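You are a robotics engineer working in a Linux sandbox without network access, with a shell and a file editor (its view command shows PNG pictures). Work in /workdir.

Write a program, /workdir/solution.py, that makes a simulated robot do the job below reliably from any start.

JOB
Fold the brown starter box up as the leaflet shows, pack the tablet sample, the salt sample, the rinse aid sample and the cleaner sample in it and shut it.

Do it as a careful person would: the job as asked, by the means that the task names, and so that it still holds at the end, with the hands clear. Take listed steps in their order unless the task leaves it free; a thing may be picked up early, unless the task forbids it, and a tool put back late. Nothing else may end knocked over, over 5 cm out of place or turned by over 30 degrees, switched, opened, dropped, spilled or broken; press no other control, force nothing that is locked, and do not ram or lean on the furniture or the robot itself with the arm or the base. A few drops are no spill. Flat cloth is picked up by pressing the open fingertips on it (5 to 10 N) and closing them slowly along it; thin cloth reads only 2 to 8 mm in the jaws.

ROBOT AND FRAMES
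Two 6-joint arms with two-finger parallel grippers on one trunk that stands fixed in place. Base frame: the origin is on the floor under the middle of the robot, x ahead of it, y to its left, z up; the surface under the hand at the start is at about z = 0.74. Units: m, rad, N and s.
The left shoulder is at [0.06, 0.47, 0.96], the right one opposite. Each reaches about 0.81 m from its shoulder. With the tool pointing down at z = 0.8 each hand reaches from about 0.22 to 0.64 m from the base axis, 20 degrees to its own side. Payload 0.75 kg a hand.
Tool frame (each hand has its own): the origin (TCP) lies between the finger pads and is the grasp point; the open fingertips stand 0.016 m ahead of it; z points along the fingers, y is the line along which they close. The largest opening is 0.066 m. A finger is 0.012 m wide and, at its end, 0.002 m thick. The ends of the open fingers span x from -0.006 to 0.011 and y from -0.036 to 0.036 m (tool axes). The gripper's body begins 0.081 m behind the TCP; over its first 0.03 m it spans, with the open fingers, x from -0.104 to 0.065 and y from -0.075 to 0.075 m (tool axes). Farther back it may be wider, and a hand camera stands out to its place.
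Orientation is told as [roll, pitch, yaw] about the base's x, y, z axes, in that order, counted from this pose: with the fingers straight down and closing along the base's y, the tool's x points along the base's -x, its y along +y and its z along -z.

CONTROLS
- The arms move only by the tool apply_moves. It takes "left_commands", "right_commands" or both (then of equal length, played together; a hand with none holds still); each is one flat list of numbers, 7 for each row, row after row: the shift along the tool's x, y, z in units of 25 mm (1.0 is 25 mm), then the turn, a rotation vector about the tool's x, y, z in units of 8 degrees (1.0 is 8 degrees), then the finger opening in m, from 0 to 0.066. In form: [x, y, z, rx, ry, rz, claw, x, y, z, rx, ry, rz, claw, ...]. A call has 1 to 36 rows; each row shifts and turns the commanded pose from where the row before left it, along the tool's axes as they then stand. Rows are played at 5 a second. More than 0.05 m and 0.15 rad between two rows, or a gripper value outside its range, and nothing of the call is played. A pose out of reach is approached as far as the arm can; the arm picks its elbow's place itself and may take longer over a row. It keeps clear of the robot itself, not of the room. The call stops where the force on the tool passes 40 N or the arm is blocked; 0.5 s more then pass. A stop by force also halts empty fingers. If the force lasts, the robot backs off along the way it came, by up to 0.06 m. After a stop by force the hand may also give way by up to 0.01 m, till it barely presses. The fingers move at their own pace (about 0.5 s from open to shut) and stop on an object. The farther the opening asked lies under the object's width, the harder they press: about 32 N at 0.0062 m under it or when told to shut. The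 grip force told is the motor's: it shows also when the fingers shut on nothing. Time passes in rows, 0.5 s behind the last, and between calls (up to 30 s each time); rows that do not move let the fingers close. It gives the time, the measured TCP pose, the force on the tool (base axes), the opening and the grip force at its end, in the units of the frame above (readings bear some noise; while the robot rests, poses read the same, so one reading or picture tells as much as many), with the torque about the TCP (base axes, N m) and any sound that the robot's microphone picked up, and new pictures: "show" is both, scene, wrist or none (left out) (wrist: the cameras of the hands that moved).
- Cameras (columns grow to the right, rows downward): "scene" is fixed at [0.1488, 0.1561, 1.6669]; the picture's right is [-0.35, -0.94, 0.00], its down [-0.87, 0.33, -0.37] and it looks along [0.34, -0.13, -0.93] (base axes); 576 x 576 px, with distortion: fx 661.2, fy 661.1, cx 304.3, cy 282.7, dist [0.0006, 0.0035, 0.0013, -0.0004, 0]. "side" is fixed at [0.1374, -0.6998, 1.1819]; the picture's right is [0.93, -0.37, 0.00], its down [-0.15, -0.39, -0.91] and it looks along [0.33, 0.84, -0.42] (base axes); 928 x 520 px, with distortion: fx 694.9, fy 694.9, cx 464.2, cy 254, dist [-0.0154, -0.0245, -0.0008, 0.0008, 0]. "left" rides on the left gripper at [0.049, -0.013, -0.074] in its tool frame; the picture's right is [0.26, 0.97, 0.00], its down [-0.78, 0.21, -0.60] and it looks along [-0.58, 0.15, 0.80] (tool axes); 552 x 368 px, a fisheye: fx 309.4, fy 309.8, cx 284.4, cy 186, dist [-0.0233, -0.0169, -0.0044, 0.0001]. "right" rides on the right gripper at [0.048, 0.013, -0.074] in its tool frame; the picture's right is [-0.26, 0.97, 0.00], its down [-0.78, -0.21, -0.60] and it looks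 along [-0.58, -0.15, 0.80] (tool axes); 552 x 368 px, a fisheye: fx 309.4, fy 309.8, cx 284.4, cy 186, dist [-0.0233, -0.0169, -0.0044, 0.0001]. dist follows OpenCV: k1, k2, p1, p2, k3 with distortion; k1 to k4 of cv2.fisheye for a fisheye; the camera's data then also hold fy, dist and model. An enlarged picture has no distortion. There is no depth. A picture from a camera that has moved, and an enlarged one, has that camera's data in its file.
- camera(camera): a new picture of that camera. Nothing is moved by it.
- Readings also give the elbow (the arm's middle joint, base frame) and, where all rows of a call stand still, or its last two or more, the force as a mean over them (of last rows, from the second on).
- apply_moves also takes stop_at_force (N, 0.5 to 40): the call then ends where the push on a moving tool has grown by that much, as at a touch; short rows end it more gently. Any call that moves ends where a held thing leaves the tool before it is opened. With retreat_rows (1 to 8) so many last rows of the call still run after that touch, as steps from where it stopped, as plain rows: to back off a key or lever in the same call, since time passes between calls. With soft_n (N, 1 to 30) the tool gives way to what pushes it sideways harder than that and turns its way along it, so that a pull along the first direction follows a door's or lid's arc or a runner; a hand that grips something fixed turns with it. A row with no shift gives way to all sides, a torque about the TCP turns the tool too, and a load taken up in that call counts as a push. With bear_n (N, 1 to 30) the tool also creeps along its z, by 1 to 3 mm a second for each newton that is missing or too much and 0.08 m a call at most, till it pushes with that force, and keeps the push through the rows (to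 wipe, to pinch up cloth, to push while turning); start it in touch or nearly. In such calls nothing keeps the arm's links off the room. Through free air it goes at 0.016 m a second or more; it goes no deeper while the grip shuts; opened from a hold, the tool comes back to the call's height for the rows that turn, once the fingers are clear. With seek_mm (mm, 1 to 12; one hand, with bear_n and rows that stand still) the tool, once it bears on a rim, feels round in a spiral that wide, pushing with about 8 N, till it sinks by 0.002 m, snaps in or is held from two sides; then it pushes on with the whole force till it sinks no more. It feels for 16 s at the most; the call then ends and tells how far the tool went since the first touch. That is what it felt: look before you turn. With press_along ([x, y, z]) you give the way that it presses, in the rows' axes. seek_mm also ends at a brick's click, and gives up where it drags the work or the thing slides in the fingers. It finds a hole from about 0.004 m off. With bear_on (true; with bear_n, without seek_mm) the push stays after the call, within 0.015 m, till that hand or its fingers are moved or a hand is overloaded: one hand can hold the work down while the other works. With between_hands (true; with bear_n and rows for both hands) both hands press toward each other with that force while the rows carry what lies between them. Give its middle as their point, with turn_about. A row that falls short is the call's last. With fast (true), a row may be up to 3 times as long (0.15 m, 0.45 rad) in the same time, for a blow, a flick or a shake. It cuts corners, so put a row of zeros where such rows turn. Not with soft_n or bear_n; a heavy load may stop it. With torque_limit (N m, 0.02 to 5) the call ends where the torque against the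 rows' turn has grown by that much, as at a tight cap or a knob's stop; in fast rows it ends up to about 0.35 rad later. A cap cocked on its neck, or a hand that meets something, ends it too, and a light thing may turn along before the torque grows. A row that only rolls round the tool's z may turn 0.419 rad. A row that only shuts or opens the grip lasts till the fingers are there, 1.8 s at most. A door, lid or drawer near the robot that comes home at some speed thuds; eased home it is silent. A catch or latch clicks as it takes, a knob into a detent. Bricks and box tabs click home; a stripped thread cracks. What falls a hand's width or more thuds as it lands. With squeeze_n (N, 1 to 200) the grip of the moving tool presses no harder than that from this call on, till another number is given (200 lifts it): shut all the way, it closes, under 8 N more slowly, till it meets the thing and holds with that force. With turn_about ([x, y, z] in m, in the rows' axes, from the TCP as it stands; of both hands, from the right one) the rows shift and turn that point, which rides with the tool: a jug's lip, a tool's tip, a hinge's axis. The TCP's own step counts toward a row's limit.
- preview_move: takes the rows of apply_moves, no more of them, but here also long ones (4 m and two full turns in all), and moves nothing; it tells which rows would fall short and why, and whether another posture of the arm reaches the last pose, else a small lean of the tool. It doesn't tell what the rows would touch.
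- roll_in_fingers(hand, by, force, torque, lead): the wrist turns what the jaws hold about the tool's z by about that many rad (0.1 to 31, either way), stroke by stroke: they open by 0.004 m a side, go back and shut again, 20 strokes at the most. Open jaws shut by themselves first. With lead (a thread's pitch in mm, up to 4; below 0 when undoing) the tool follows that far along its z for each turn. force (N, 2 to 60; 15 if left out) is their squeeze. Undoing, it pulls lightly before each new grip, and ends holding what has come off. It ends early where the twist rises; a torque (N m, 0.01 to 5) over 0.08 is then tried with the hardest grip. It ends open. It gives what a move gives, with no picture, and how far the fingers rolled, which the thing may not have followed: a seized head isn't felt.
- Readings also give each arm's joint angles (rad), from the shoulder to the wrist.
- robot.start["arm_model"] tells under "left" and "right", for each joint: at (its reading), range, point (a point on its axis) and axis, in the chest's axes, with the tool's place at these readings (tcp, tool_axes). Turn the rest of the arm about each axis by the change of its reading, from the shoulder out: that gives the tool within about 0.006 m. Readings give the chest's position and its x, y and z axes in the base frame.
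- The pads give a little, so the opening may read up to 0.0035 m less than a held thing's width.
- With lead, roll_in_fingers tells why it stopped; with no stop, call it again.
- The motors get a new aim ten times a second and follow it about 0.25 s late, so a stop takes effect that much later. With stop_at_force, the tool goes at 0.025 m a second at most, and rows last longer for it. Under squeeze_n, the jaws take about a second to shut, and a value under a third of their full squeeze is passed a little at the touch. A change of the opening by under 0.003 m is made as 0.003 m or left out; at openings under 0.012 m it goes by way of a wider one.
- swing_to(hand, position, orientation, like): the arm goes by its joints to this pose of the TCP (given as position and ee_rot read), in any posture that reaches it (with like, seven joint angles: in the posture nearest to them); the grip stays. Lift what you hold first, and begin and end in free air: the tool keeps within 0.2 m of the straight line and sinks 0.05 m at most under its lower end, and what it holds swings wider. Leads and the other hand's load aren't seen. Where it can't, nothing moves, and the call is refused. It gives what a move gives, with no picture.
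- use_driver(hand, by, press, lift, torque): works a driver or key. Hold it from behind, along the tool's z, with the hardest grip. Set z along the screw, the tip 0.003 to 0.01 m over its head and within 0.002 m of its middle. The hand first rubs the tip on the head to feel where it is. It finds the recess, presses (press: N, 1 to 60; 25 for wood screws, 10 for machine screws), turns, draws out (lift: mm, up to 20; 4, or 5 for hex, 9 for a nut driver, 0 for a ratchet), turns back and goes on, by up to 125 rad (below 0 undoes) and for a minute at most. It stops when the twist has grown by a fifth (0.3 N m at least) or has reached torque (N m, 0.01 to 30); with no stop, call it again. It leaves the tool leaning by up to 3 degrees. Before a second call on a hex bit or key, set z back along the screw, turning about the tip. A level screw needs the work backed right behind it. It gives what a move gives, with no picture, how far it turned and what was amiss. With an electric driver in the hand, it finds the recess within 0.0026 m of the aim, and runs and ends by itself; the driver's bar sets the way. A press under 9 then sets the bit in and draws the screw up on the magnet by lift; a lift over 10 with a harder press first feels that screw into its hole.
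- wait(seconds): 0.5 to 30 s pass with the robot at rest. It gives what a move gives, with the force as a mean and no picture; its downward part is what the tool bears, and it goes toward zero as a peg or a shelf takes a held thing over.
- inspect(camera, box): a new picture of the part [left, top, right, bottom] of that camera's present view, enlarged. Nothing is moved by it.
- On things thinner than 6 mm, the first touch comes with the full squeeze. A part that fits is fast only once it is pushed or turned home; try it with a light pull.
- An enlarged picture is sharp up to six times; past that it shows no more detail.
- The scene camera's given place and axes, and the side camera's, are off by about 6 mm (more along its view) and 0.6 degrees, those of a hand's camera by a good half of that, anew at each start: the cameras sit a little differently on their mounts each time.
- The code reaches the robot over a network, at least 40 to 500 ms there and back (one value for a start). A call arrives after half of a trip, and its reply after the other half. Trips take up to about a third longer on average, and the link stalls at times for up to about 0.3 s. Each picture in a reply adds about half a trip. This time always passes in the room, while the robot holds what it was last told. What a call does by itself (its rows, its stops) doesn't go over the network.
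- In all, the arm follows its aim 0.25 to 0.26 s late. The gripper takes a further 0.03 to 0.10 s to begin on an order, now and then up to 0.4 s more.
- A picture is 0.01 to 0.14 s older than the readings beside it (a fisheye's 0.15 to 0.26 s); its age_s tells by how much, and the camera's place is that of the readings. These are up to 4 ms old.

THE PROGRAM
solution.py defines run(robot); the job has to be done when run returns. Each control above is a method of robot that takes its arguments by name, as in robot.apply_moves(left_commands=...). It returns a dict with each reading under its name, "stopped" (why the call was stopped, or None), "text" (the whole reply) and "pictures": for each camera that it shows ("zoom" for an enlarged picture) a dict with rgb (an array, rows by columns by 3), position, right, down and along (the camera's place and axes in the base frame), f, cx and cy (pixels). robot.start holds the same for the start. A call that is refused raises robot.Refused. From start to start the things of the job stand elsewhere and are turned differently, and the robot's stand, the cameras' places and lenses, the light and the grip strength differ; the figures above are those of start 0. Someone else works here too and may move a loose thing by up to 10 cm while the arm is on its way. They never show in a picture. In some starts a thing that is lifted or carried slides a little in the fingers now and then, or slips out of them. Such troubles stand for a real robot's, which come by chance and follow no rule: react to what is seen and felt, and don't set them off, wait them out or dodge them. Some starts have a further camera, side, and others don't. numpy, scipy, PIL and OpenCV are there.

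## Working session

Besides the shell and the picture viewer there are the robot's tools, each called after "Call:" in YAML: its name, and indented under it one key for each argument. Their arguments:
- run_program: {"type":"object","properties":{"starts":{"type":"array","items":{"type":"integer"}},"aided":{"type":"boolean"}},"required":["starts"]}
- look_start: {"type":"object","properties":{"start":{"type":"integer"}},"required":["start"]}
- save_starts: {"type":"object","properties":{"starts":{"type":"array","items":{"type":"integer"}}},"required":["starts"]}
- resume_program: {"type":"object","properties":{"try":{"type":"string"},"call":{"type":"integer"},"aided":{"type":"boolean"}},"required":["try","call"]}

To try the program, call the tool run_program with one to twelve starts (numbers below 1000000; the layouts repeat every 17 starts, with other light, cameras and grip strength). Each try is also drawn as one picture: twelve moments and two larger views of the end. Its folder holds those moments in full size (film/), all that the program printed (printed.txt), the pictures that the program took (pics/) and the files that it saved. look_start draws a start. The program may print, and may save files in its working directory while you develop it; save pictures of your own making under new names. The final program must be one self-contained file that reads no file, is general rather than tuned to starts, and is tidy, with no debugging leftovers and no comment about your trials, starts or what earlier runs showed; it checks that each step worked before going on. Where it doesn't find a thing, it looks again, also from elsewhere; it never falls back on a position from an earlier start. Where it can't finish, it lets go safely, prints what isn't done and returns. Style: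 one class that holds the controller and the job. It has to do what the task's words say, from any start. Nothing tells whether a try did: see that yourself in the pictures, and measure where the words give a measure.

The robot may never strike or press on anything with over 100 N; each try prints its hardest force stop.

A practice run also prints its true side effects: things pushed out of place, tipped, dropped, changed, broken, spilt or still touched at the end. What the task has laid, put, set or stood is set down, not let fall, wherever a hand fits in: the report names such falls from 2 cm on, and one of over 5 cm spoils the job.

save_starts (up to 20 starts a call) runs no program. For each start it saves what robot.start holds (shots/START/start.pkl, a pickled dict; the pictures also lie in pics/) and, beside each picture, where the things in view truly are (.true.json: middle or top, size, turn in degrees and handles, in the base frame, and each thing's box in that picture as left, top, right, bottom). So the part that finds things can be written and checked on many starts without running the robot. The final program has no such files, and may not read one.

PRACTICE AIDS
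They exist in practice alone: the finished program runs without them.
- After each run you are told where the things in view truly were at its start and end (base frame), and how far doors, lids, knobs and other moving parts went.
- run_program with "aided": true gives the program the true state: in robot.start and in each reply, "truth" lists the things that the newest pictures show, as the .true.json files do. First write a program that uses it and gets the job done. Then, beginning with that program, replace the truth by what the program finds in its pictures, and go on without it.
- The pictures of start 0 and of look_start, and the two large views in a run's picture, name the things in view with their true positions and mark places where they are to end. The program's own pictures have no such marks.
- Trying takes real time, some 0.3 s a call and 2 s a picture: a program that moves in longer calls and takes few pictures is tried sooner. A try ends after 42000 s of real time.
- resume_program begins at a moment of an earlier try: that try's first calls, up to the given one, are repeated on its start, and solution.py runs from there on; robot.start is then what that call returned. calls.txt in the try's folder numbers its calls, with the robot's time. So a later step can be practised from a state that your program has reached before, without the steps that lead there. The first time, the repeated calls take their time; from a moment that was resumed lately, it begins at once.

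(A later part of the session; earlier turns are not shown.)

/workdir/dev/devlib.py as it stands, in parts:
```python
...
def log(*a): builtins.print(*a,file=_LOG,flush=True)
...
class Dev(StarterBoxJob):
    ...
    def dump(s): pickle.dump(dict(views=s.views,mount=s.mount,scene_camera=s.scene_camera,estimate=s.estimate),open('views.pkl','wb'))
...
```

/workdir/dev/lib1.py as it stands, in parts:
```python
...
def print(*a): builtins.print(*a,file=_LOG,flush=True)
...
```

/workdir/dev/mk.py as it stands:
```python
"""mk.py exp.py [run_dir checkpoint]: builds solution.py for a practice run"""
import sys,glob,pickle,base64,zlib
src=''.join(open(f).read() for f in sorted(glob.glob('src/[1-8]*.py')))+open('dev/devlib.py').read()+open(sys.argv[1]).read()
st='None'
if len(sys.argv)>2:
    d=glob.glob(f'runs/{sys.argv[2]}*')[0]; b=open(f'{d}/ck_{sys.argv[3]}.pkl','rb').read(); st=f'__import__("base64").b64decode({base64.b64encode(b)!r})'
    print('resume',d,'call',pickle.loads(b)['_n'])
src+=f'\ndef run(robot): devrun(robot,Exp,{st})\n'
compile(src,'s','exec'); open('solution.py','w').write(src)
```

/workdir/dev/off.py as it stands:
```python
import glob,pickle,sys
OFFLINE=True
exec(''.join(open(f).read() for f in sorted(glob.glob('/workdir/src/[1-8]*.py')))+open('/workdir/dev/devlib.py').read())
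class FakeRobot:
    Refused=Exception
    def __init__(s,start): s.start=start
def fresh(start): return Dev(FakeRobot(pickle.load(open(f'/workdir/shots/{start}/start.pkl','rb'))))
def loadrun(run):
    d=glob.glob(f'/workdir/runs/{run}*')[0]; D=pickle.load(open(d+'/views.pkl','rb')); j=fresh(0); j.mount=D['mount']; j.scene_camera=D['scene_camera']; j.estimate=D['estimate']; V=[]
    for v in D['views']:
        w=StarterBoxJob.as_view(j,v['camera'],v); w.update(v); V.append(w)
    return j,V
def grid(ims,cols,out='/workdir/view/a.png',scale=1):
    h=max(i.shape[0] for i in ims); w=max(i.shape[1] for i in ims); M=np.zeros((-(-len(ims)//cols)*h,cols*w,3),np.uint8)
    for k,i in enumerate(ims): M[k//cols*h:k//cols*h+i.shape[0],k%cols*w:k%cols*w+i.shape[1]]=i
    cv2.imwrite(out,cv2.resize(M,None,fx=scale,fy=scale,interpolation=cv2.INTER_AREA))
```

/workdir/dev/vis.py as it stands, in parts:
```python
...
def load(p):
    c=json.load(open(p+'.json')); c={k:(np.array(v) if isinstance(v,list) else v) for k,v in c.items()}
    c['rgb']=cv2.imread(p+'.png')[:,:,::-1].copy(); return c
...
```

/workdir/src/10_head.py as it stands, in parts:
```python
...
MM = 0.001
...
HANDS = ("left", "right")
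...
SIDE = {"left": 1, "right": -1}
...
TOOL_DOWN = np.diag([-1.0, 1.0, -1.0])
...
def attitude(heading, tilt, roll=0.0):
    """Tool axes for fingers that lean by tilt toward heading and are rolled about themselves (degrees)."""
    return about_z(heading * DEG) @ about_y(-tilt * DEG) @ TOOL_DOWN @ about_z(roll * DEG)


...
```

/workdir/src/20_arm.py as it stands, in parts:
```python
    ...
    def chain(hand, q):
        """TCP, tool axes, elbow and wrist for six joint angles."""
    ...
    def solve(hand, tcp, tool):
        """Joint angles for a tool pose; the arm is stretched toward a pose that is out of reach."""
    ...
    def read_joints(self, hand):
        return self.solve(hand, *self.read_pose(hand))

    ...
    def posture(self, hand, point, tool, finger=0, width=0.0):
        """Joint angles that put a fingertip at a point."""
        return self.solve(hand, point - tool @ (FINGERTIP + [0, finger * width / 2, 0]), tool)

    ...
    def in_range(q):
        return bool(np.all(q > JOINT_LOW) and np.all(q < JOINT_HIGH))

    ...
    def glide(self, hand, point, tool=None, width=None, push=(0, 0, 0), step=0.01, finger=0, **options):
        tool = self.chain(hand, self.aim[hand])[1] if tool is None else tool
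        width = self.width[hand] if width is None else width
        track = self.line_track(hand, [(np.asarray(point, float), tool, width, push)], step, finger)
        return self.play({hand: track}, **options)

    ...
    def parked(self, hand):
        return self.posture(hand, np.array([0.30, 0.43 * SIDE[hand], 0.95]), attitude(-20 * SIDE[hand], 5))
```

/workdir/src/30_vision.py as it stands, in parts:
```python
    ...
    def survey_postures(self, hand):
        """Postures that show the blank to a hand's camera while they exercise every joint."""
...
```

Call:
run_program:
  starts: [3,9]
  aided: true

```text
start 3: the program ran to its end; ended at 204 s after 110 calls; force stops 1, the hardest at 50 N; side effects: none; picture: runs/007_start3/film.png
truly, at the start (base frame, m): brown starter box middle [0.395, -0.025, 0.741], turned 179.0 degrees; tablet sample middle [0.606, -0.083, 0.749], turned 175.0 degrees; brown starter box inside top [0.395, -0.026, 0.743], turned 179.0 degrees; salt sample middle [0.604, 0.042, 0.749], turned -166.0 degrees; rinse aid sample middle [0.677, -0.167, 0.749], turned -104.0 degrees; cleaner sample middle [0.595, -0.258, 0.749], turned 136.0 degrees; brown starter box front wall middle [0.396, 0.07, 0.741], turned to -0.0 degrees (shut 90.0, open 0.0); brown starter box wall top middle [0.396, 0.096, 0.741], turned to -0.0 degrees (shut 90.0, open 0.0); brown starter box right front ear middle [0.282, 0.074, 0.741], turned to -0.0 degrees (shut 90.0, open 0.0); brown starter box lid middle [0.392, -0.208, 0.741], turned to -0.0 degrees (shut 90.0, open 0.0); brown starter box inner wall middle [0.397, 0.121, 0.741], turned to 0.0 degrees (shut 90.0, open 0.0); brown starter box right side middle [0.28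, -0.023, 0.741], turned to 0.0 degrees (shut 90.0, open 0.0); brown starter box lid flap middle [0.391, -0.292, 0.741], turned to 0.0 degrees (shut 90.0, open 0.0); brown starter box right lid wing middle [0.288, -0.209, 0.741], turned to 0.0 degrees (shut 90.0, open 0.0); brown starter box back wall middle [0.393, -0.119, 0.741], turned to -0.0 degrees (shut 90.0, open 0.0); brass hose adapter middle [0.358, 0.212, 0.759], turned -90.0 degrees
truly, at the end (base frame, m): brown starter box middle [0.422, -0.01, 0.742], turned 178.0 degrees; tablet sample middle [0.606, -0.083, 0.749], turned 175.0 degrees; brown starter box inside top [0.422, -0.011, 0.743], turned 178.0 degrees; salt sample middle [0.604, 0.042, 0.749], turned -166.0 degrees; rinse aid sample middle [0.677, -0.167, 0.749], turned -104.0 degrees; cleaner sample middle [0.595, -0.258, 0.749], turned 136.0 degrees; green flow restrictor middle [0.353, 0.33, 0.746], turned -90.0 degrees; inlet valve body middle [0.452, 0.44, 0.765], turned -90.0 degrees; yellow strainer middle [0.348, 0.275, 0.75], turned -90.0 degrees; orange coil middle [0.446, 0.311, 0.755], turned -95.0 degrees; bamboo tray middle [0.423, -0.563, 0.751], turned -90.0 degrees; brown starter box lid flap middle [0.411, -0.277, 0.741], turned to 0.0 degrees (shut 90.0, open 0.0); brass hose adapter middle [0.358, 0.212, 0.759], turned -90.0 degrees; plunger block middle [0.433, 0.61, 0.748], turned -90.0 degrees; blue coil middle [0.446, 0.229, 0.755], turned -83.0 degrees; brown starter box right lid wing middle [0.31, -0.191, 0.742], turned to 0.0 degrees (shut 90.0, open 0.0)
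truly, parts that move: brown starter box front wall turns from 90 (shut) to 0 (open) degrees: -0 at the start, -0 to -0 on the way, 0 at the end; brown starter box wall top turns from 90 (shut) to 0 (open) degrees: -0 at the start, -0 to -0 on the way, 0 at the end; brown starter box right front ear turns from 90 (shut) to 0 (open) degrees: -0 at the start, -0 to -0 on the way, 0 at the end; brown starter box lid turns from 90 (shut) to 0 (open) degrees: -0 at the start, -0 to -0 on the way, 0 at the end; brown starter box inner wall turns from 90 (shut) to 0 (open) degrees: 0 at the start, 0 to 0 on the way, 0 at the end; brown starter box right side turns from 90 (shut) to 0 (open) degrees: 0 at the start, -0.1 to 0 on the way, 0 at the end; brown starter box lid flap turns from 90 (shut) to 0 (open) degrees: 0 at the start, 0 to 0 on the way, 0 at the end; brown starter box right lid wing turns from 90 (shut) to 0 (open) degrees: 0 at the start, 0 to 0 on the way, 0 at the end

start 9: the program ran to its end; ended at 214 s after 113 calls; force stops 0; side effects: none; picture: runs/007_start9/film.png
truly, at the start (base frame, m): brown starter box middle [0.445, 0.059, 0.741], turned 27.0 degrees; tablet sample middle [0.657, 0.218, 0.749], turned 3.0 degrees; brown starter box inside top [0.444, 0.061, 0.743], turned 27.0 degrees; salt sample middle [0.657, 0.123, 0.749], turned 34.0 degrees; rinse aid sample middle [0.592, -0.12, 0.749], turned -135.0 degrees; cleaner sample middle [0.677, -0.156, 0.749], turned -76.0 degrees; brown starter box lid middle [0.362, 0.223, 0.741], turned to -0.0 degrees (shut 90.0, open 0.0); brown starter box right lid wing middle [0.454, 0.272, 0.741], turned to 0.0 degrees (shut 90.0, open 0.0); brass hose adapter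 middle [0.408, 0.362, 0.759], turned -90.0 degrees; brown starter box back wall middle [0.402, 0.144, 0.741], turned to -0.0 degrees (shut 90.0, open 0.0); brown starter box lid flap middle [0.325, 0.299, 0.741], turned to 0.0 degrees (shut 90.0, open 0.0); brown starter box right back ear middle [0.504, 0.194, 0.741], turned to 0.0 degrees (shut 90.0, open 0.0); brown starter box left lid wing middle [0.268, 0.179, 0.741], turned to 0.0 degrees (shut 90.0, open 0.0); blue coil middle [0.496, 0.379, 0.755], turned -83.0 degrees; yellow strainer middle [0.398, 0.425, 0.75], turned -90.0 degrees; brown starter box left back ear middle [0.301, 0.092, 0.741], turned to 0.0 degrees (shut 90.0, open 0.0)
truly, at the end (base frame, m): brown starter box middle [0.446, 0.056, 0.741], turned 27.0 degrees; tablet sample middle [0.657, 0.218, 0.749], turned 3.0 degrees; brown starter box inside top [0.445, 0.058, 0.743], turned 27.0 degrees; salt sample middle [0.657, 0.123, 0.749], turned 34.0 degrees; rinse aid sample middle [0.592, -0.12, 0.749], turned -135.0 degrees; cleaner sample middle [0.677, -0.156, 0.749], turned -76.0 degrees; yellow strainer middle [0.398, 0.425, 0.75], turned -90.0 degrees; brass hose adapter middle [0.408, 0.362, 0.759], turned -90.0 degrees; green flow restrictor middle [0.403, 0.48, 0.746], turned -90.0 degrees; brown starter box lid flap middle [0.327, 0.296, 0.741], turned to 0.0 degrees (shut 90.0, open 0.0); bamboo tray middle [0.473, -0.413, 0.751], turned -90.0 degrees; blue coil middle [0.496, 0.379, 0.755], turned -83.0 degrees; orange coil middle [0.496, 0.461, 0.755], turned -95.0 degrees; brown starter box lid middle [0.364, 0.22, 0.741], turned to -0.0 degrees (shut 90.0, open 0.0); brown starter box right lid wing middle [0.456, 0.269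, 0.742], turned to 0.0 degrees (shut 90.0, open 0.0); brown starter box left lid wing middle [0.27, 0.177, 0.742], turned to 0.0 degrees (shut 90.0, open 0.0)
truly, parts that move: brown starter box lid turns from 90 (shut) to 0 (open) degrees: -0 at the start, -0 to -0 on the way, -0 at the end; brown starter box right lid wing turns from 90 (shut) to 0 (open) degrees: 0 at the start, 0 to 0 on the way, 0 at the end; brown starter box back wall turns from 90 (shut) to 0 (open) degrees: -0 at the start, -0 to -0 on the way, -0 at the end; brown starter box lid flap turns from 90 (shut) to 0 (open) degrees: 0 at the start, 0 to 0 on the way, 0 at the end; brown starter box right back ear turns from 90 (shut) to 0 (open) degrees: 0 at the start, 0 to 0 on the way, 0 at the end; brown starter box left lid wing turns from 90 (shut) to 0 (open) degrees: 0 at the start, 0 to 0 on the way, 0 at the end; brown starter box left back ear turns from 90 (shut) to 0 (open) degrees: 0 at the start, 0 to 0 on the way, 0 at the end; brown starter box left side turns from 90 (shut) to 0 (open) degrees: 0 at the start, 0 to 0 on the way, 0 at the end
```

```bash
cd /workdir; cat runs/007_start3/log.txt runs/007_start9/log.txt; ls runs/007_start3 runs/007_start3/pics
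```

```text
   TEXT call 36 right hand out of reach, approached as far as the arm can: row 20 (row 20: the arm would meet the robot's body; short by 0.003 m and 0.105 rad)
   TEXT call 37 right hand out of reach, approached as far as the arm can: row 1 (row 1: the arm would meet the robot's body; short by 0.005 m and 0.122 rad)
   TEXT call 39 right hand out of reach, approached as far as the arm can: row 1 (row 1: the arm would meet the robot's body; short by 0.013 m and 0.087 rad)
   TEXT call 43 right hand out of reach, approached as far as the arm can: row 11 (row 11: joint 6 at its end (1 is at the shoulder); short by 0.01 m and 0.122 rad)
   TEXT call 49 right hand out of reach, approached as far as the arm can: row 19 (row 19: joint 6 at its end (1 is at the shoulder); short by 0.003 m and 0.122 rad)
   TEXT call 51 right hand out of reach, approached as far as the arm can: row 10 (row 10: the arm would meet the robot's body; short by 0.005 m and 0.07 rad)
agree 0.9339473684210526 cpu 5.854234474 t 126.8
left [-0.19  0.24 -0.35 -0.05 -0.79 -2.37] [-7.75  5.35  1.  ] [-0.25 -0.11 -0.08]
right [ 0.84  0.19  0.02 -2.03 -1.21 -1.56] [ 2.38 -2.26  1.05] [ 0.32  0.08 -0.04]
scene [-0.02  5.99 -5.04] [ 0.02 -0.51 -0.08]
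box [395.58 -25.66] -180.67684653276072
[('s', 340, 342), ('l', 168, 172), ('l', 134, 139), ('l', 161, 179), ('l', 145, 173), ('l', 158, 165), ('l', 187, 195), ('l', 140, 155), ('l', 116, 120), ('l', 150, 152), ('l', 102, 111), ('r', 158, 158), ('r', 145, 161), ('r', 207, 233), ('r', 46, 46), ('r', 46, 46), ('r', 285, 310), ('r', 28, 28), ('r', 74, 74), ('r', 56, 58), ('r', 63, 63), ('l', 32, 36), ('l', 35, 36), ('l', 34, 36), ('l', 36, 36), ('l', 35, 36), ('l', 34, 36), ('l', 33, 36), ('l', 35, 36), ('l', 36, 36), ('l', 36, 36), ('r', 35, 36), ('r', 29, 36), ('r', 33, 36), ('r', 31, 36), ('r', 30, 36), ('r', 26, 36), ('r', 36, 36), ('r', 23, 36), ('r', 29, 36), ('r', 22, 36)]
CHECKPOINT cal call 53 t 126.8
   TRUE  {} [[0.395, -0.025, 0.741], 179.0, 0]
t136 c55 above left aim [ 0.  0. 70.] tip [-1.1  3.2 83.5] dq [-0.1 -1.  -0.5 -0.   0.4  0.2] F [-11.8, 17.3, 1.2] w 0.0
t137 c56 30 left aim [-0. -0. 30.] tip [-2.7  5.6 44.6] dq [-0.1 -1.2 -0.3  0.  -0.2  0.3] F [1.9, -2.9, 3.8] w 0.0
t138 c57 settled left aim [-0. -0. 30.] tip [-0.4  0.5 30. ] dq [ 0.   0.1 -0.1 -0.1 -0.1  0.1] F [-0.9, 1.6, 2.6] w 0.0
t139 c58 z10 left aim [ 0.  0. 10.] tip [ 0.1 -1.3  8.8] dq [ 0.1  0.3 -0.5  0.   0.7  0.1] F [-5.0, 6.8, 4.0] w 0.0
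t140 c59 z6 left aim [-0. -0.  6.] tip [ 0.1 -1.2  5.5] dq [ 0.1  0.3 -0.5  0.   0.7  0.1] F [-3.4, 6.0, 3.8] w 0.0
t141 c60 z4 left aim [ 0. -0.  4.] tip [-0.  -1.7  2.9] dq [ 0.1  0.3 -0.4  0.   0.7  0.2] F [-5.8, 7.9, 3.4] w 0.0
t141 c61 z2 left aim [-0.  0.  2.] tip [-0.4 -1.1  3.1] dq [ 0.1 -0.  -0.2  0.   0.5  0.2] F [-2.1, 3.5, 4.4] w 0.0
t142 c62 z0 left aim [-0.  0. -0.] tip [-0.1 -1.   2. ] dq [ 0.1 -0.  -0.4  0.   0.8  0.1] F [-9.2, 12.0, 6.6] w 0.0
t143 c63 z-2 left aim [-0.  0. -2.] tip [-1.7  1.   2.2] dq [ 0.1 -0.2 -0.4 -0.   0.3  0.2] F [2.1, -3.8, 7.7] w 0.0
t144 c64 z-4 left aim [-0.  0. -4.] tip [-1.8  1.1  2.2] dq [ 0.1 -0.4 -0.4 -0.1  0.5  0.2] F [-9.9, 13.3, 7.4] w 0.0
t148 c67 above left aim [40. 30. 70.] tip [39.9 29.2 66.7] dq [-0.1  0.4 -0.3  0.4  0.5 -0.1] F [6.8, -14.4, -6.0] w 0.0
t149 c68 30 left aim [40. 30. 30.] tip [39.3 28.2 29.7] dq [ 0.  -0.1  0.1  0.4  0.5 -0.3] F [-3.1, 9.0, 5.6] w 0.0
t151 c70 settled left aim [40. 30. 30.] tip [40.  30.7 29.8] dq [ 0.   0.1 -0.  -0.3 -0.3  0. ] F [-4.4, 11.0, 4.2] w 0.0
t152 c71 z10 left aim [40. 30. 10.] tip [38.9 30.3 10.8] dq [ 0.2 -0.   0.  -0.  -0.4  0.2] F [-2.9, 7.1, 7.3] w 0.0
t153 c72 z6 left aim [40. 30.  6.] tip [39.1 30.   6.7] dq [ 0.1 -0.1  0.1  0.2 -0.2  0. ] F [-3.5, 8.1, 6.7] w 0.0
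t154 c73 z4 left aim [40. 30.  4.] tip [38.6 30.2  5.6] dq [ 0.2 -0.1 -0.  -0.2 -0.2  0.3] F [-2.8, 8.7, 8.1] w 0.0
t155 c74 z2 left aim [40. 30.  2.] tip [38.  31.6  5.7] dq [ 0.2 -0.2 -0.2 -0.4 -0.1  0.6] F [-3.7, 8.8, 9.9] w 0.0
t156 c75 z0 left aim [40. 30.  0.] tip [37.3 32.9  5.6] dq [ 0.2 -0.3 -0.5 -0.8 -0.   1. ] F [-4.4, 9.1, 11.3] w 0.0
t156 c76 z-2 left aim [40. 30. -2.] tip [36.7 33.5  5.4] dq [ 0.2 -0.5 -0.4 -0.5 -0.2  0.7] F [-5.6, 8.2, 10.1] w 0.0
t157 c77 z-4 left aim [40. 30. -4.] tip [36.5 34.4  5.4] dq [ 0.2 -0.6 -0.4 -0.5 -0.3  0.7] F [-4.0, 8.2, 12.4] w 0.0
   STOP call 81 stopped in row 15 (right hand): the force on the tool passed its limit at 50 N (the readings are from after the stop); the commanded pose is now the m
t168 c81 above right aim [117.6  64.4   3.5] tip [117.6  64.4   3.5] dq [0. 0. 0. 0. 0. 0.] F [1.5, 0.5, -0.4] w 0.0
t171 c82 30 right aim [-0.  0. 30.] tip [-2.2 -1.4 40. ] dq [-0.  -1.2  0.3 -0.1 -0.1 -0.1] F [-14.1, -8.8, 2.9] w 0.0
t174 c85 settled right aim [-0.  0. 30.] tip [-0.2 -0.7 29.1] dq [-0.   0.3 -0.2  0.3  0.   0.1] F [8.4, 5.9, -5.7] w 0.0
t175 c86 z10 right aim [ 0. -0. 10.] tip [-1.3 -0.3 10.9] dq [-0.1  0.1 -0.4  0.   0.2  0.1] F [-8.4, -7.1, 5.1] w 0.0
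t176 c87 z6 right aim [ 0. -0.  6.] tip [-2.1 -1.5  8.3] dq [-0.1 -0.  -0.3  0.3  0.  -0. ] F [-5.6, -4.9, 3.3] w 0.0
t177 c88 z4 right aim [-0. -0.  4.] tip [-1.8 -1.4  7. ] dq [-0.1 -0.2 -0.2  0.3  0.  -0. ] F [-5.9, -4.7, 4.8] w 0.0
t178 c89 z2 right aim [-0. -0.  2.] tip [-2.1 -1.6  5.7] dq [-0.1 -0.2 -0.2  0.4 -0.  -0. ] F [-7.2, -6.7, 6.9] w 0.0
t178 c90 z0 right aim [ 0. -0. -0.] tip [-2.2 -1.8  5.5] dq [-0.2 -0.4 -0.2  0.5  0.2 -0.1] F [-11.4, -9.4, 9.8] w 0.0
t179 c91 z-2 right aim [-0.  0. -2.] tip [-2.5 -2.9  5.2] dq [-0.1 -0.4 -0.3  0.7  0.3  0.1] F [-12.2, -10.5, 10.2] w 0.0
t180 c92 z-4 right aim [-0. -0. -4.] tip [-2.7 -3.2  5.2] dq [-0.1 -0.7 -0.2  0.8  0.3  0.1] F [-11.2, -10.4, 12.6] w 0.0
t187 c95 above right aim [40. 30. 70.] tip [39.1 29.9 68.9] dq [ 0.1  0.2 -0.2 -1.   0.4  1. ] F [4.6, 8.6, -8.4] w 0.0
t189 c96 30 right aim [40. 30. 30.] tip [40.3 30.5 28.2] dq [ 0.1  0.2 -0.1  4.6 -0.  -4.3] F [-3.6, -6.1, 6.7] w 0.0
t191 c99 settled right aim [40. 30. 30.] tip [40.6 30.  29.9] dq [-0.  -0.  -0.   0.2 -0.3 -0. ] F [0.9, 0.9, -5.2] w 0.0
t193 c100 z10 right aim [40. 30. 10.] tip [40.2 30.6 10.3] dq [ 0.2 -0.1  0.   4.   0.1 -3.8] F [-4.0, -6.2, 6.8] w 0.0
t194 c101 z6 right aim [40. 30.  6.] tip [39.8 28.   7.5] dq [ 0.1 -0.  -0.1 -0.9  0.2  1.3] F [-2.8, -3.1, 4.8] w 0.0
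t194 c102 z4 right aim [40. 30.  4.] tip [40.1 27.5  6.5] dq [ 0.2 -0.2 -0.1 -0.1  0.2  0.1] F [-3.0, -3.6, 6.0] w 0.0
t195 c103 z2 right aim [40. 30.  2.] tip [39.6 27.1  6.4] dq [ 0.2 -0.4 -0.1 -0.1  0.2  0.1] F [-5.6, -7.0, 10.8] w 0.0
t196 c104 z0 right aim [40. 30. -0.] tip [39.3 26.6  6.5] dq [ 0.2 -0.7 -0.   0.   0.2 -0.2] F [-5.8, -7.2, 11.6] w 0.0
t197 c105 z-2 right aim [40. 30. -2.] tip [38.3 25.5  6.2] dq [ 0.2 -0.8 -0.1 -0.4  0.3  0.3] F [-6.6, -8.7, 14.3] w 0.0
t198 c106 z-4 right aim [40. 30. -4.] tip [37.8 24.7  6.2] dq [ 0.2 -1.  -0.2  0.9  0.3 -0.9] F [-5.8, -7.6, 16.1] w 0.0
   TRUE  {} [[0.422, -0.01, 0.742], 178.0, 0]
agree 0.911116378288694 cpu 6.0757398359999994 t 135.4
left [ 0.23  0.56 -0.31  1.67  1.43  2.51] [-1.76  3.73 -4.01] [-0.36  0.17  0.  ]
right [ 0.4   0.34 -1.    1.03 -0.32 -1.72] [-2.78  2.04 -2.85] [-0.35 -0.38 -0.16]
scene [-3.64  2.95  8.02] [ 0.61 -0.15 -0.25]
box [443.76  63.62] 27.04224217675168
[('s', 301, 343), ('l', 126, 137), ('l', 124, 160), ('l', 129, 133), ('l', 170, 196), ('l', 128, 128), ('l', 167, 200), ('l', 173, 185), ('l', 134, 147), ('l', 157, 180), ('l', 141, 142), ('r', 174, 184), ('r', 120, 123), ('r', 134, 160), ('r', 174, 206), ('r', 166, 181), ('r', 176, 177), ('r', 169, 193), ('r', 41, 72), ('r', 130, 130), ('r', 110, 122), ('l', 36, 36), ('l', 31, 36), ('l', 35, 36), ('l', 36, 36), ('l', 36, 36), ('l', 33, 36), ('l', 36, 36), ('l', 36, 36), ('l', 36, 36), ('l', 36, 36), ('r', 31, 36), ('r', 35, 36), ('r', 36, 36), ('r', 36, 36), ('r', 36, 36), ('r', 32, 36), ('r', 36, 36), ('r', 36, 36), ('r', 36, 36), ('r', 35, 36)]
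CHECKPOINT cal call 53 t 135.4
   TRUE  {} [[0.445, 0.059, 0.741], 27.0, 0]
t144 c55 above left aim [ 0. -0. 70.] tip [ 2.4 -3.8 81.3] dq [ 0.2 -1.  -0.3 -0.3 -0.   0.1] F [-10.5, 11.4, 2.6] w 0.0
t145 c56 30 left aim [-0. -0. 30.] tip [ 1.9 -5.4 42. ] dq [ 0.  -0.9 -0.6 -0.   0.2 -0.1] F [2.0, -1.6, 4.4] w 0.0
t148 c59 settled left aim [-0. -0. 30.] tip [-1.4  1.8 28.8] dq [-0.1  0.1  0.   0.   0.5 -0.3] F [-11.2, 11.6, 2.3] w 0.0
t149 c60 z10 left aim [ 0.  0. 10.] tip [-0.9  0.6  8.7] dq [-0.   0.2 -0.1 -0.1  0.2 -0.1] F [-0.8, 0.7, 3.9] w 0.0
t150 c61 z6 left aim [-0.  0.  6.] tip [-0.4  0.3  4.2] dq [ 0.   0.2 -0.1 -0.1  0.  -0. ] F [-1.2, 0.9, 4.8] w 0.0
t151 c62 z4 left aim [ 0. -0.  4.] tip [-0.6  0.4  2.3] dq [-0.   0.2 -0.  -0.1  0.  -0.1] F [-1.3, 1.6, 6.7] w 0.0
t152 c63 z2 left aim [-0. -0.  2.] tip [-0.3 -0.   2.3] dq [-0.   0.  -0.2 -0.1  0.2 -0. ] F [2.3, -1.9, 5.4] w 0.0
t152 c64 z0 left aim [ 0. -0. -0.] tip [-0.4 -0.1  2.2] dq [-0.  -0.3  0.1 -0.1  0.1  0. ] F [-3.1, 2.8, 10.7] w 0.0
t153 c65 z-2 left aim [ 0.  0. -2.] tip [-0.3 -0.7  2.2] dq [ 0.  -0.4 -0.1 -0.2  0.4  0.1] F [-5.1, 4.3, 11.5] w 0.0
t154 c66 z-4 left aim [ 0. -0. -4.] tip [-0.1 -1.4  2.2] dq [ 0.  -0.6 -0.2 -0.2  0.5  0.1] F [-11.6, 12.0, 14.7] w 0.0
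t158 c69 above left aim [40. 30. 70.] tip [37.7 30.8 64.6] dq [-0.3  0.5  0.1  0.5 -0.2 -0.9] F [9.4, -8.6, -7.3] w 0.0
t160 c70 30 left aim [40. 30. 30.] tip [40.  32.1 27. ] dq [ 0.1  0.2  0.1  1.9  0.1 -1.9] F [-5.1, 4.6, 6.1] w 0.0
t162 c73 settled left aim [40. 30. 30.] tip [40.6 30.7 28.4] dq [ 0.2  0.2 -0.1 -0.1  0.4  0.2] F [6.5, -6.1, -9.1] w 0.0
t164 c74 z10 left aim [40. 30. 10.] tip [42.2 28.8 12. ] dq [ 0.2 -0.1 -0.1 -2.9  0.   3.2] F [-5.0, 4.5, 6.6] w 0.0
t165 c75 z6 left aim [40. 30.  6.] tip [41.8 29.8  7.7] dq [ 0.2 -0.2 -0.1  1.1  0.  -1.1] F [-5.1, 5.2, 8.2] w 0.0
t166 c76 z4 left aim [40. 30.  4.] tip [42.  29.2  6.4] dq [ 0.2 -0.2 -0.1 -0.2  0.   0.2] F [-6.1, 4.6, 8.6] w 0.0
t166 c77 z2 left aim [40. 30.  2.] tip [42.4 28.4  6.1] dq [ 0.2 -0.3 -0.2  2.   0.1 -2. ] F [-5.8, 5.0, 9.1] w 0.0
t167 c78 z0 left aim [40. 30. -0.] tip [42.9 27.5  6.2] dq [ 0.1 -0.6 -0.2 -0.  -0.1 -0.2] F [-2.9, 4.0, 6.8] w 0.0
t168 c79 z-2 left aim [40. 30. -2.] tip [43.3 26.9  6.1] dq [ 0.2 -0.8 -0.2 -0.1  0.   0. ] F [-5.0, 4.8, 9.3] w 0.0
t169 c80 z-4 left aim [40. 30. -4.] tip [43.5 26.5  6. ] dq [ 0.2 -1.  -0.1  0.   0.  -0.2] F [-7.4, 5.1, 13.1] w 0.0
t178 c84 above right aim [-24.1 -12.5  67.2] tip [-22.5  -9.5  80.7] dq [ 0.2 -1.8  1.1 -0.1 -0.5  0.6] F [-2.9, -4.5, 2.8] w 0.0
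t180 c85 30 right aim [-21.7 -11.3  29. ] tip [-21.9  -9.6  27.6] dq [ 0.2 -4.2  8.8 -0.2 -5.3  0.6] F [13.4, 20.0, -5.4] w 0.0
t182 c88 settled right aim [-21.7 -11.3  29. ] tip [-36.2 -18.4  30.2] dq [  0.1 -13.7  27.4  -0.2 -14.    0.7] F [17.2, 23.1, -5.5] w 0.0
t184 c89 z10 right aim [-21.3 -11.1   9.8] tip [-30.3 -15.4  29. ] dq [  0.1 -14.8  26.3  -0.1 -13.2   0.7] F [-9.5, -13.1, 2.4] w 0.0
t186 c90 z6 right aim [-21.3 -11.    6. ] tip [-31.7 -15.5  23.8] dq [  0.1 -14.6  26.2  -0.1 -12.9   0.7] F [-13.3, -18.5, 3.6] w 0.0
t188 c91 z4 right aim [-21.3 -11.    4.1] tip [-30.2 -14.8  23.6] dq [  0.1 -14.7  26.1  -0.1 -13.1   0.7] F [0.3, -0.3, 2.2] w 0.0
t189 c92 z2 right aim [-21.3 -11.    2.1] tip [-30.4 -14.7  22.6] dq [  0.1 -14.9  26.2  -0.1 -13.1   0.7] F [-4.6, -6.4, 2.9] w 0.0
t191 c93 z0 right aim [-21.3 -11.1   0.2] tip [-29.6 -14.4  20.6] dq [  0.1 -14.9  26.3  -0.2 -13.4   0.8] F [1.2, 3.0, 3.4] w 0.0
t192 c94 z-2 right aim [-21.3 -11.1  -1.7] tip [-30.  -14.7  15.3] dq [  0.1 -14.8  26.8  -0.2 -14.    0.8] F [5.6, 8.0, 1.6] w 0.0
t194 c95 z-4 right aim [-21.3 -11.1  -3.6] tip [-29.5 -14.4  15. ] dq [  0.1 -15.   26.9  -0.1 -14.    0.8] F [3.1, 2.9, 3.1] w 0.0
t198 c98 above right aim [40. 30. 70.] tip [69.4 41.  97.3] dq [ -0.   11.2 -26.9  -0.1  14.   -0.1] F [2.4, 2.0, 1.0] w 0.0
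   TEXT call 99 right hand out of reach, approached as far as the arm can: row 3 (row 3: joint 2 at its end (1 is at the shoulder); short by 0.009 m and 0.0 rad)
t199 c99 30 right aim [40. 30. 30.] tip [68.8 40.2 70. ] dq [ -0.    7.9 -22.9   0.   13.5  -0.1] F [0.9, 1.5, 4.2] w 0.0
t202 c102 settled right aim [40. 30. 30.] tip [39.1 28.2 29.2] dq [-0.1  0.  -0.2 -0.1  0.8  0.1] F [3.7, 6.0, -7.2] w 0.0
t203 c103 z10 right aim [40. 30. 10.] tip [42.4 30.8 17.3] dq [ 0.  -0.2 -1.  -0.1  1.   0.1] F [-12.3, -16.8, 5.9] w 0.0
t204 c104 z6 right aim [40. 30.  6.] tip [43.1 31.3 15.2] dq [-0.  -0.4 -0.8  0.1  0.6 -0.2] F [-7.9, -10.8, 5.2] w 0.0
t204 c105 z4 right aim [40. 30.  4.] tip [42.9 31.3 12.5] dq [-0.  -0.4 -0.7  0.1  0.5 -0.1] F [-7.9, -12.4, 5.1] w 0.0
t205 c106 z2 right aim [40. 30.  2.] tip [42.7 31.4 11.1] dq [-0.  -0.5 -0.5  0.3  0.5 -0.3] F [-6.6, -11.5, 5.0] w 0.0
t206 c107 z0 right aim [40. 30. -0.] tip [42.9 31.3  9.5] dq [-0.1 -0.6 -0.5  0.3  0.5 -0.4] F [-5.0, -9.4, 4.0] w 0.0
t207 c108 z-2 right aim [40. 30. -2.] tip [42.3 31.2  6.6] dq [-0.  -0.6 -0.4  0.3  0.5 -0.4] F [-7.6, -11.4, 4.7] w 0.0
t208 c109 z-4 right aim [40. 30. -4.] tip [42.9 31.7  6. ] dq [-0.  -0.7 -0.2  0.1  0.1 -0.2] F [-4.4, -7.6, 6.4] w 0.0
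   TRUE  {} [[0.446, 0.056, 0.741], 27.0, 0]
runs/007_start3:
calls.txt
ck_cal.pkl
film
film.png
log.txt
pics
printed.txt
solution.py
views.pkl

runs/007_start3/pics:
000_left.json
000_left.png
000_right.json
000_right.png
000_scene.json
000_scene.png
000_side.json
000_side.png
002_scene.json
002_scene.png
003_zoom.json
003_zoom.png
006_left.json
006_left.png
010_left.json
010_left.png
015_left.json
015_left.png
017_left.json
017_left.png
020_left.json
020_left.png
022_left.json
022_left.png
025_left.json
025_left.png
029_left.json
029_left.png
034_left.json
034_left.png
036_left.json
036_left.png
040_right.json
040_right.png
045_right.json
045_right.png
048_right.json
048_right.png
052_right.json
052_right.png
054_right.json
054_right.png
056_right.json
056_right.png
059_right.json
059_right.png
063_right.json
063_right.png
067_right.json
067_right.png
069_right.json
069_right.png
071_zoom.json
071_zoom.png
084_zoom.json
084_zoom.png
099_zoom.json
099_zoom.png
116_zoom.json
116_zoom.png
132_zoom.json
132_zoom.png
136_zoom.json
136_zoom.png
```

```bash
cd /workdir; sed -n 28,56p runs/007_start3/calls.txt | cut -c1-260; cat > /tmp/t.py <<'E'
exec(open('/workdir/dev/off.py').read())
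j,V=loadrun('007_start3')
for v in V[:22]:
    if v['camera']!='scene': print(v['n'],v['camera'],np.degrees(v['joints'][v['camera']]).round(0))
j.estimate[:30]=0
for q in j.survey_postures('right'): print(np.degrees(q).round(0), j.chain('right',q)[0], j.chain('right',q)[3])
st=pickle.load(open('/workdir/shots/3/start.pkl','rb'))
print(st.keys()); print(st['arm_model']['right'])
E
python3 /tmp/t.py
```

```text
28 71.0 s apply_moves
29 75.9 s apply_moves
30 76.0 s camera
31 81.0 s apply_moves
32 85.8 s apply_moves
33 85.9 s camera
34 89.9 s apply_moves
35 90.0 s camera
36 94.6 s apply_moves
37 95.4 s apply_moves
38 95.4 s camera
39 96.3 s apply_moves
40 96.3 s camera
41 99.7 s apply_moves
42 99.8 s camera
43 102.6 s apply_moves
44 102.7 s camera
45 107.1 s apply_moves
46 111.5 s apply_moves
47 111.5 s camera
48 116.8 s apply_moves
49 121.2 s apply_moves
50 121.3 s camera
51 123.9 s apply_moves
52 124.0 s camera
53 126.8 s apply_moves
54 131.6 s inspect
55 135.6 s apply_moves
56 137.0 s apply_moves
5 left [-60.  47.  41.   2.  83. 100.]
8 left [ -46.   35.   82.  -39.   44. -157.]
11 left [-65.  26. 104.  56.  12.   4.]
13 left [-77.  48.  58.  37.  66. -75.]
15 left [-58.  57.  34.  -0.  88.   2.]
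17 left [-43.  34.  79. -38.  52.  96.]
19 left [-66.  16. 109.  37.  18. -87.]
22 left [-72.  26.  97.  38.  49. 169.]
25 left [ -60.   46.   40.    1.   85. -109.]
27 left [-48.  39.  73. -29.  48.  -7.]
30 right [  51.   21.   86.   -0.   64. -109.]
33 right [ 29.  20. 110.  49.  44. 130.]
35 right [ 44.   1. 147. 163.  12. 123.]
38 right [ 59.  12. 126.  50.  30. 105.]
40 right [ 59.  12. 126.  50.  30. 105.]
42 right [ 85.  15.  99. -15.  64. 123.]
44 right [ 72.  36.  57.   4.  95. 175.]
47 right [  52.   49.   63.   26.   89. -111.]
50 right [ 44.  20. 105.  35.  62. 175.]
52 right [ 60.  13. 125.  40.  22. 123.]
[  50.   24.   83.    0.   65. -110.] [ 0.38 -0.09  0.92] [ 0.36 -0.12  1.12]
[ 29.  23. 107.  47.  45. 131.] [ 0.4  -0.16  0.86] [ 0.41 -0.28  1.02]
[ 46.   7. 141. 166.  10. 121.] [ 0.32 -0.18  0.85] [ 0.24 -0.29  1.  ]
[ 70.  22. 107. -47.  45.  87.] [ 0.31 -0.08  0.86] [ 0.2  -0.09  1.03]
[ 50.  39.  70.   0.  71. -10.] [ 0.4  -0.07  0.86] [ 0.4  -0.07  1.06]
[  26.   22.  102.   43.   54. -119.] [ 0.41 -0.17  0.89] [ 0.43 -0.29  1.05]
[ 42. -12. 148.  47.   7. -13.] [ 0.3  -0.24  0.9 ] [ 0.21 -0.33  1.05]
[  65.   18.  113.  -41.   41. -170.] [ 0.32 -0.12  0.86] [ 0.22 -0.13  1.03]
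[49. 23. 82.  0. 67. 99.] [ 0.38 -0.1   0.93] [ 0.36 -0.12  1.13]
[ 33.  24. 102.  38.  45. -18.] [ 0.4  -0.14  0.86] [ 0.41 -0.24  1.03]
dict_keys(['stopped', 'text', 'time', 'left_position', 'left_ee_rot', 'left_contact_force', 'left_wrist_torque', 'left_width', 'left_grip_force', 'left_joint angles', 'left_elbow', 'right_position', 'right_ee_rot', 'right_contact_force', 'right_wrist_torque', 'right_width', 'right_grip_force', 'right_joint angles', 'right_elbow', 'chest position', 'chest axes', 'pictures', 'arm_model'])
{'at': [0.64787, 0.19652, 0.0, 1.5139, 0.00017, 1.44827, 0.64298], 'range': [[-3.05433, 3.05433], [-1.81514, 1.22173], [0.0, 0.0], [0.03491, 3.10669], [-3.05433, 3.05433], [-1.8326, 2.19911], [-3.05433, 3.05433]], 'point': [[0.06, -0.47, -0.048], [0.06, -0.47, 0.0], [0.06, -0.47, 0.0], [0.1533, -0.3994, 0.2826], [0.3112, -0.2799, 0.2547], [0.3902, -0.2201, 0.2408], [0.3887, -0.2212, 0.1361]], 'axis': [[0.0, 0.0, 1.0], [-0.6035, 0.7973, 0.0], [0.0, 0.0, 0.0], [-0.6035, 0.7973, 0.0], [0.7896, 0.5976, -0.1392], [-0.6035, 0.7974, 0.0003], [-0.0138, -0.0102, -0.9999]], 'slides': [False, False, False, False, False, False, False], 'tcp': [0.3875, -0.2221, 0.0411], 'tool_axes': [[-0.9999, -0.004, 0.0131], [-0.0042, 0.9999, -0.0101], [-0.013, -0.0102, -0.9999]]}
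```

View /workdir/runs/007_start3/film.png

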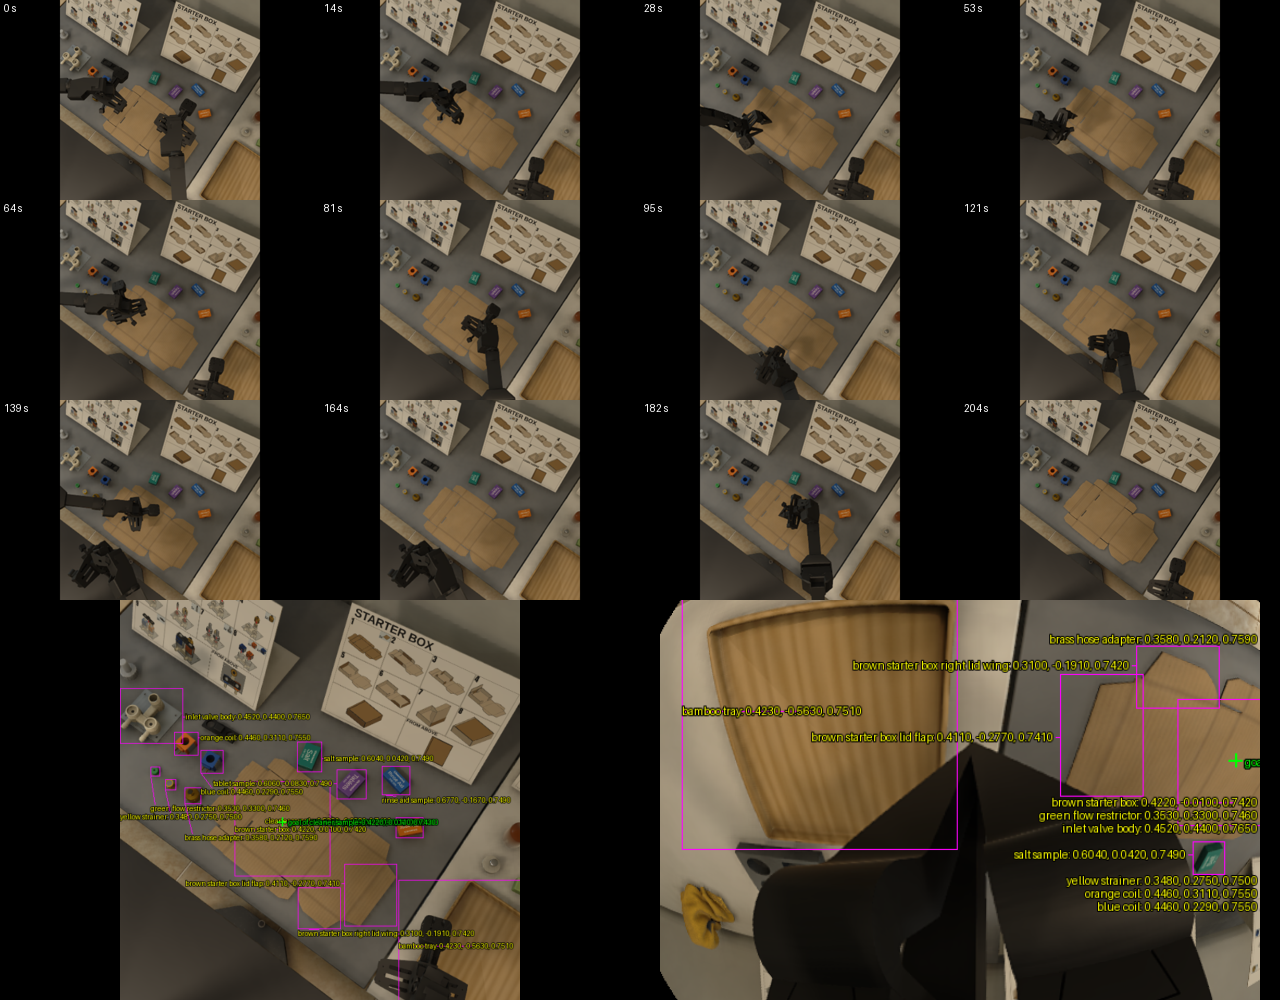

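```bash
cd /workdir; cat > exp/e2.py <<'E'
class Exp(Dev):
    def note(s,h,tag):
        s.D.append(dict(h=h,tag=tag,cmd=s.solve(h,*s.sent[h]),q=s.read_joints(h),t=s.reply['time'],F=s.reply[h+'_contact_force'],J=s.reply[h+'_joint angles']))
    def rawswing(s,h,q):
        p,R=s.chain(h,q)[:2]
        s.reply=s.robot.swing_to(hand=h,position=[float(x) for x in p],orientation=[float(x) for x in Rotation.from_matrix(R@TOOL_DOWN).as_euler('xyz')],like=[float(x) for x in np.insert(q,2,0)])
        s.sent[h]=p,R; s.aim[h]=q
    def command_pose(s,h,q,push): s.aim[h]=q; return s.chain(h,q)[:2]
    def main(s):
        s.D=[]; rng=np.random.default_rng(1)
        s.reply=s.robot.wait(seconds=1.0)
        for h in HANDS: s.note(h,'start')
        for h in HANDS:
            s.rawswing(h,s.parked(h)); log(s.reply['text']); s.note(h,'swing')
        for h in HANDS:
            sd=SIDE[h]; n=0
            while n<9:
                P=np.array([rng.uniform(.3,.55),rng.uniform(-.05,.2)*sd,0.86]); R=attitude(-sd*rng.uniform(10,100),rng.uniform(0,45),rng.uniform(-100,100))
                q=s.posture(h,P,R)
                if not(s.in_range(q) and q[2]>0.7 and abs(q[3])<1.5 and q[4]>0.4): continue
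                n+=1; t=s.reply['time']; q0=s.aim[h]
                try: s.rawswing(h,q)
                except s.robot.Refused as e: log('refused',e,np.degrees(q)); continue
                log('swing',np.degrees(q-q0).round(0),'%.1f s'%(s.reply['time']-t)); s.note(h,'swing')
                s.reply=s.robot.wait(seconds=1.0); s.note(h,'wait')
                for d in ([0,0,-30],[0,0,-4],[15,0,0],[0,15,0],[0,0,20],[-15,-15,0],[0,0,-10]):
                    P=P+np.array(d)*MM; s.glide(h,P,R,step=0.01); s.note(h,'glide')
                    s.reply=s.robot.wait(seconds=0.7); s.note(h,'wait')
            s.rawswing(h,s.parked(h))
        pickle.dump(s.D,open('servo.pkl','wb'))
E
python3 dev/mk.py exp/e2.py
```

```text
(no output)
```

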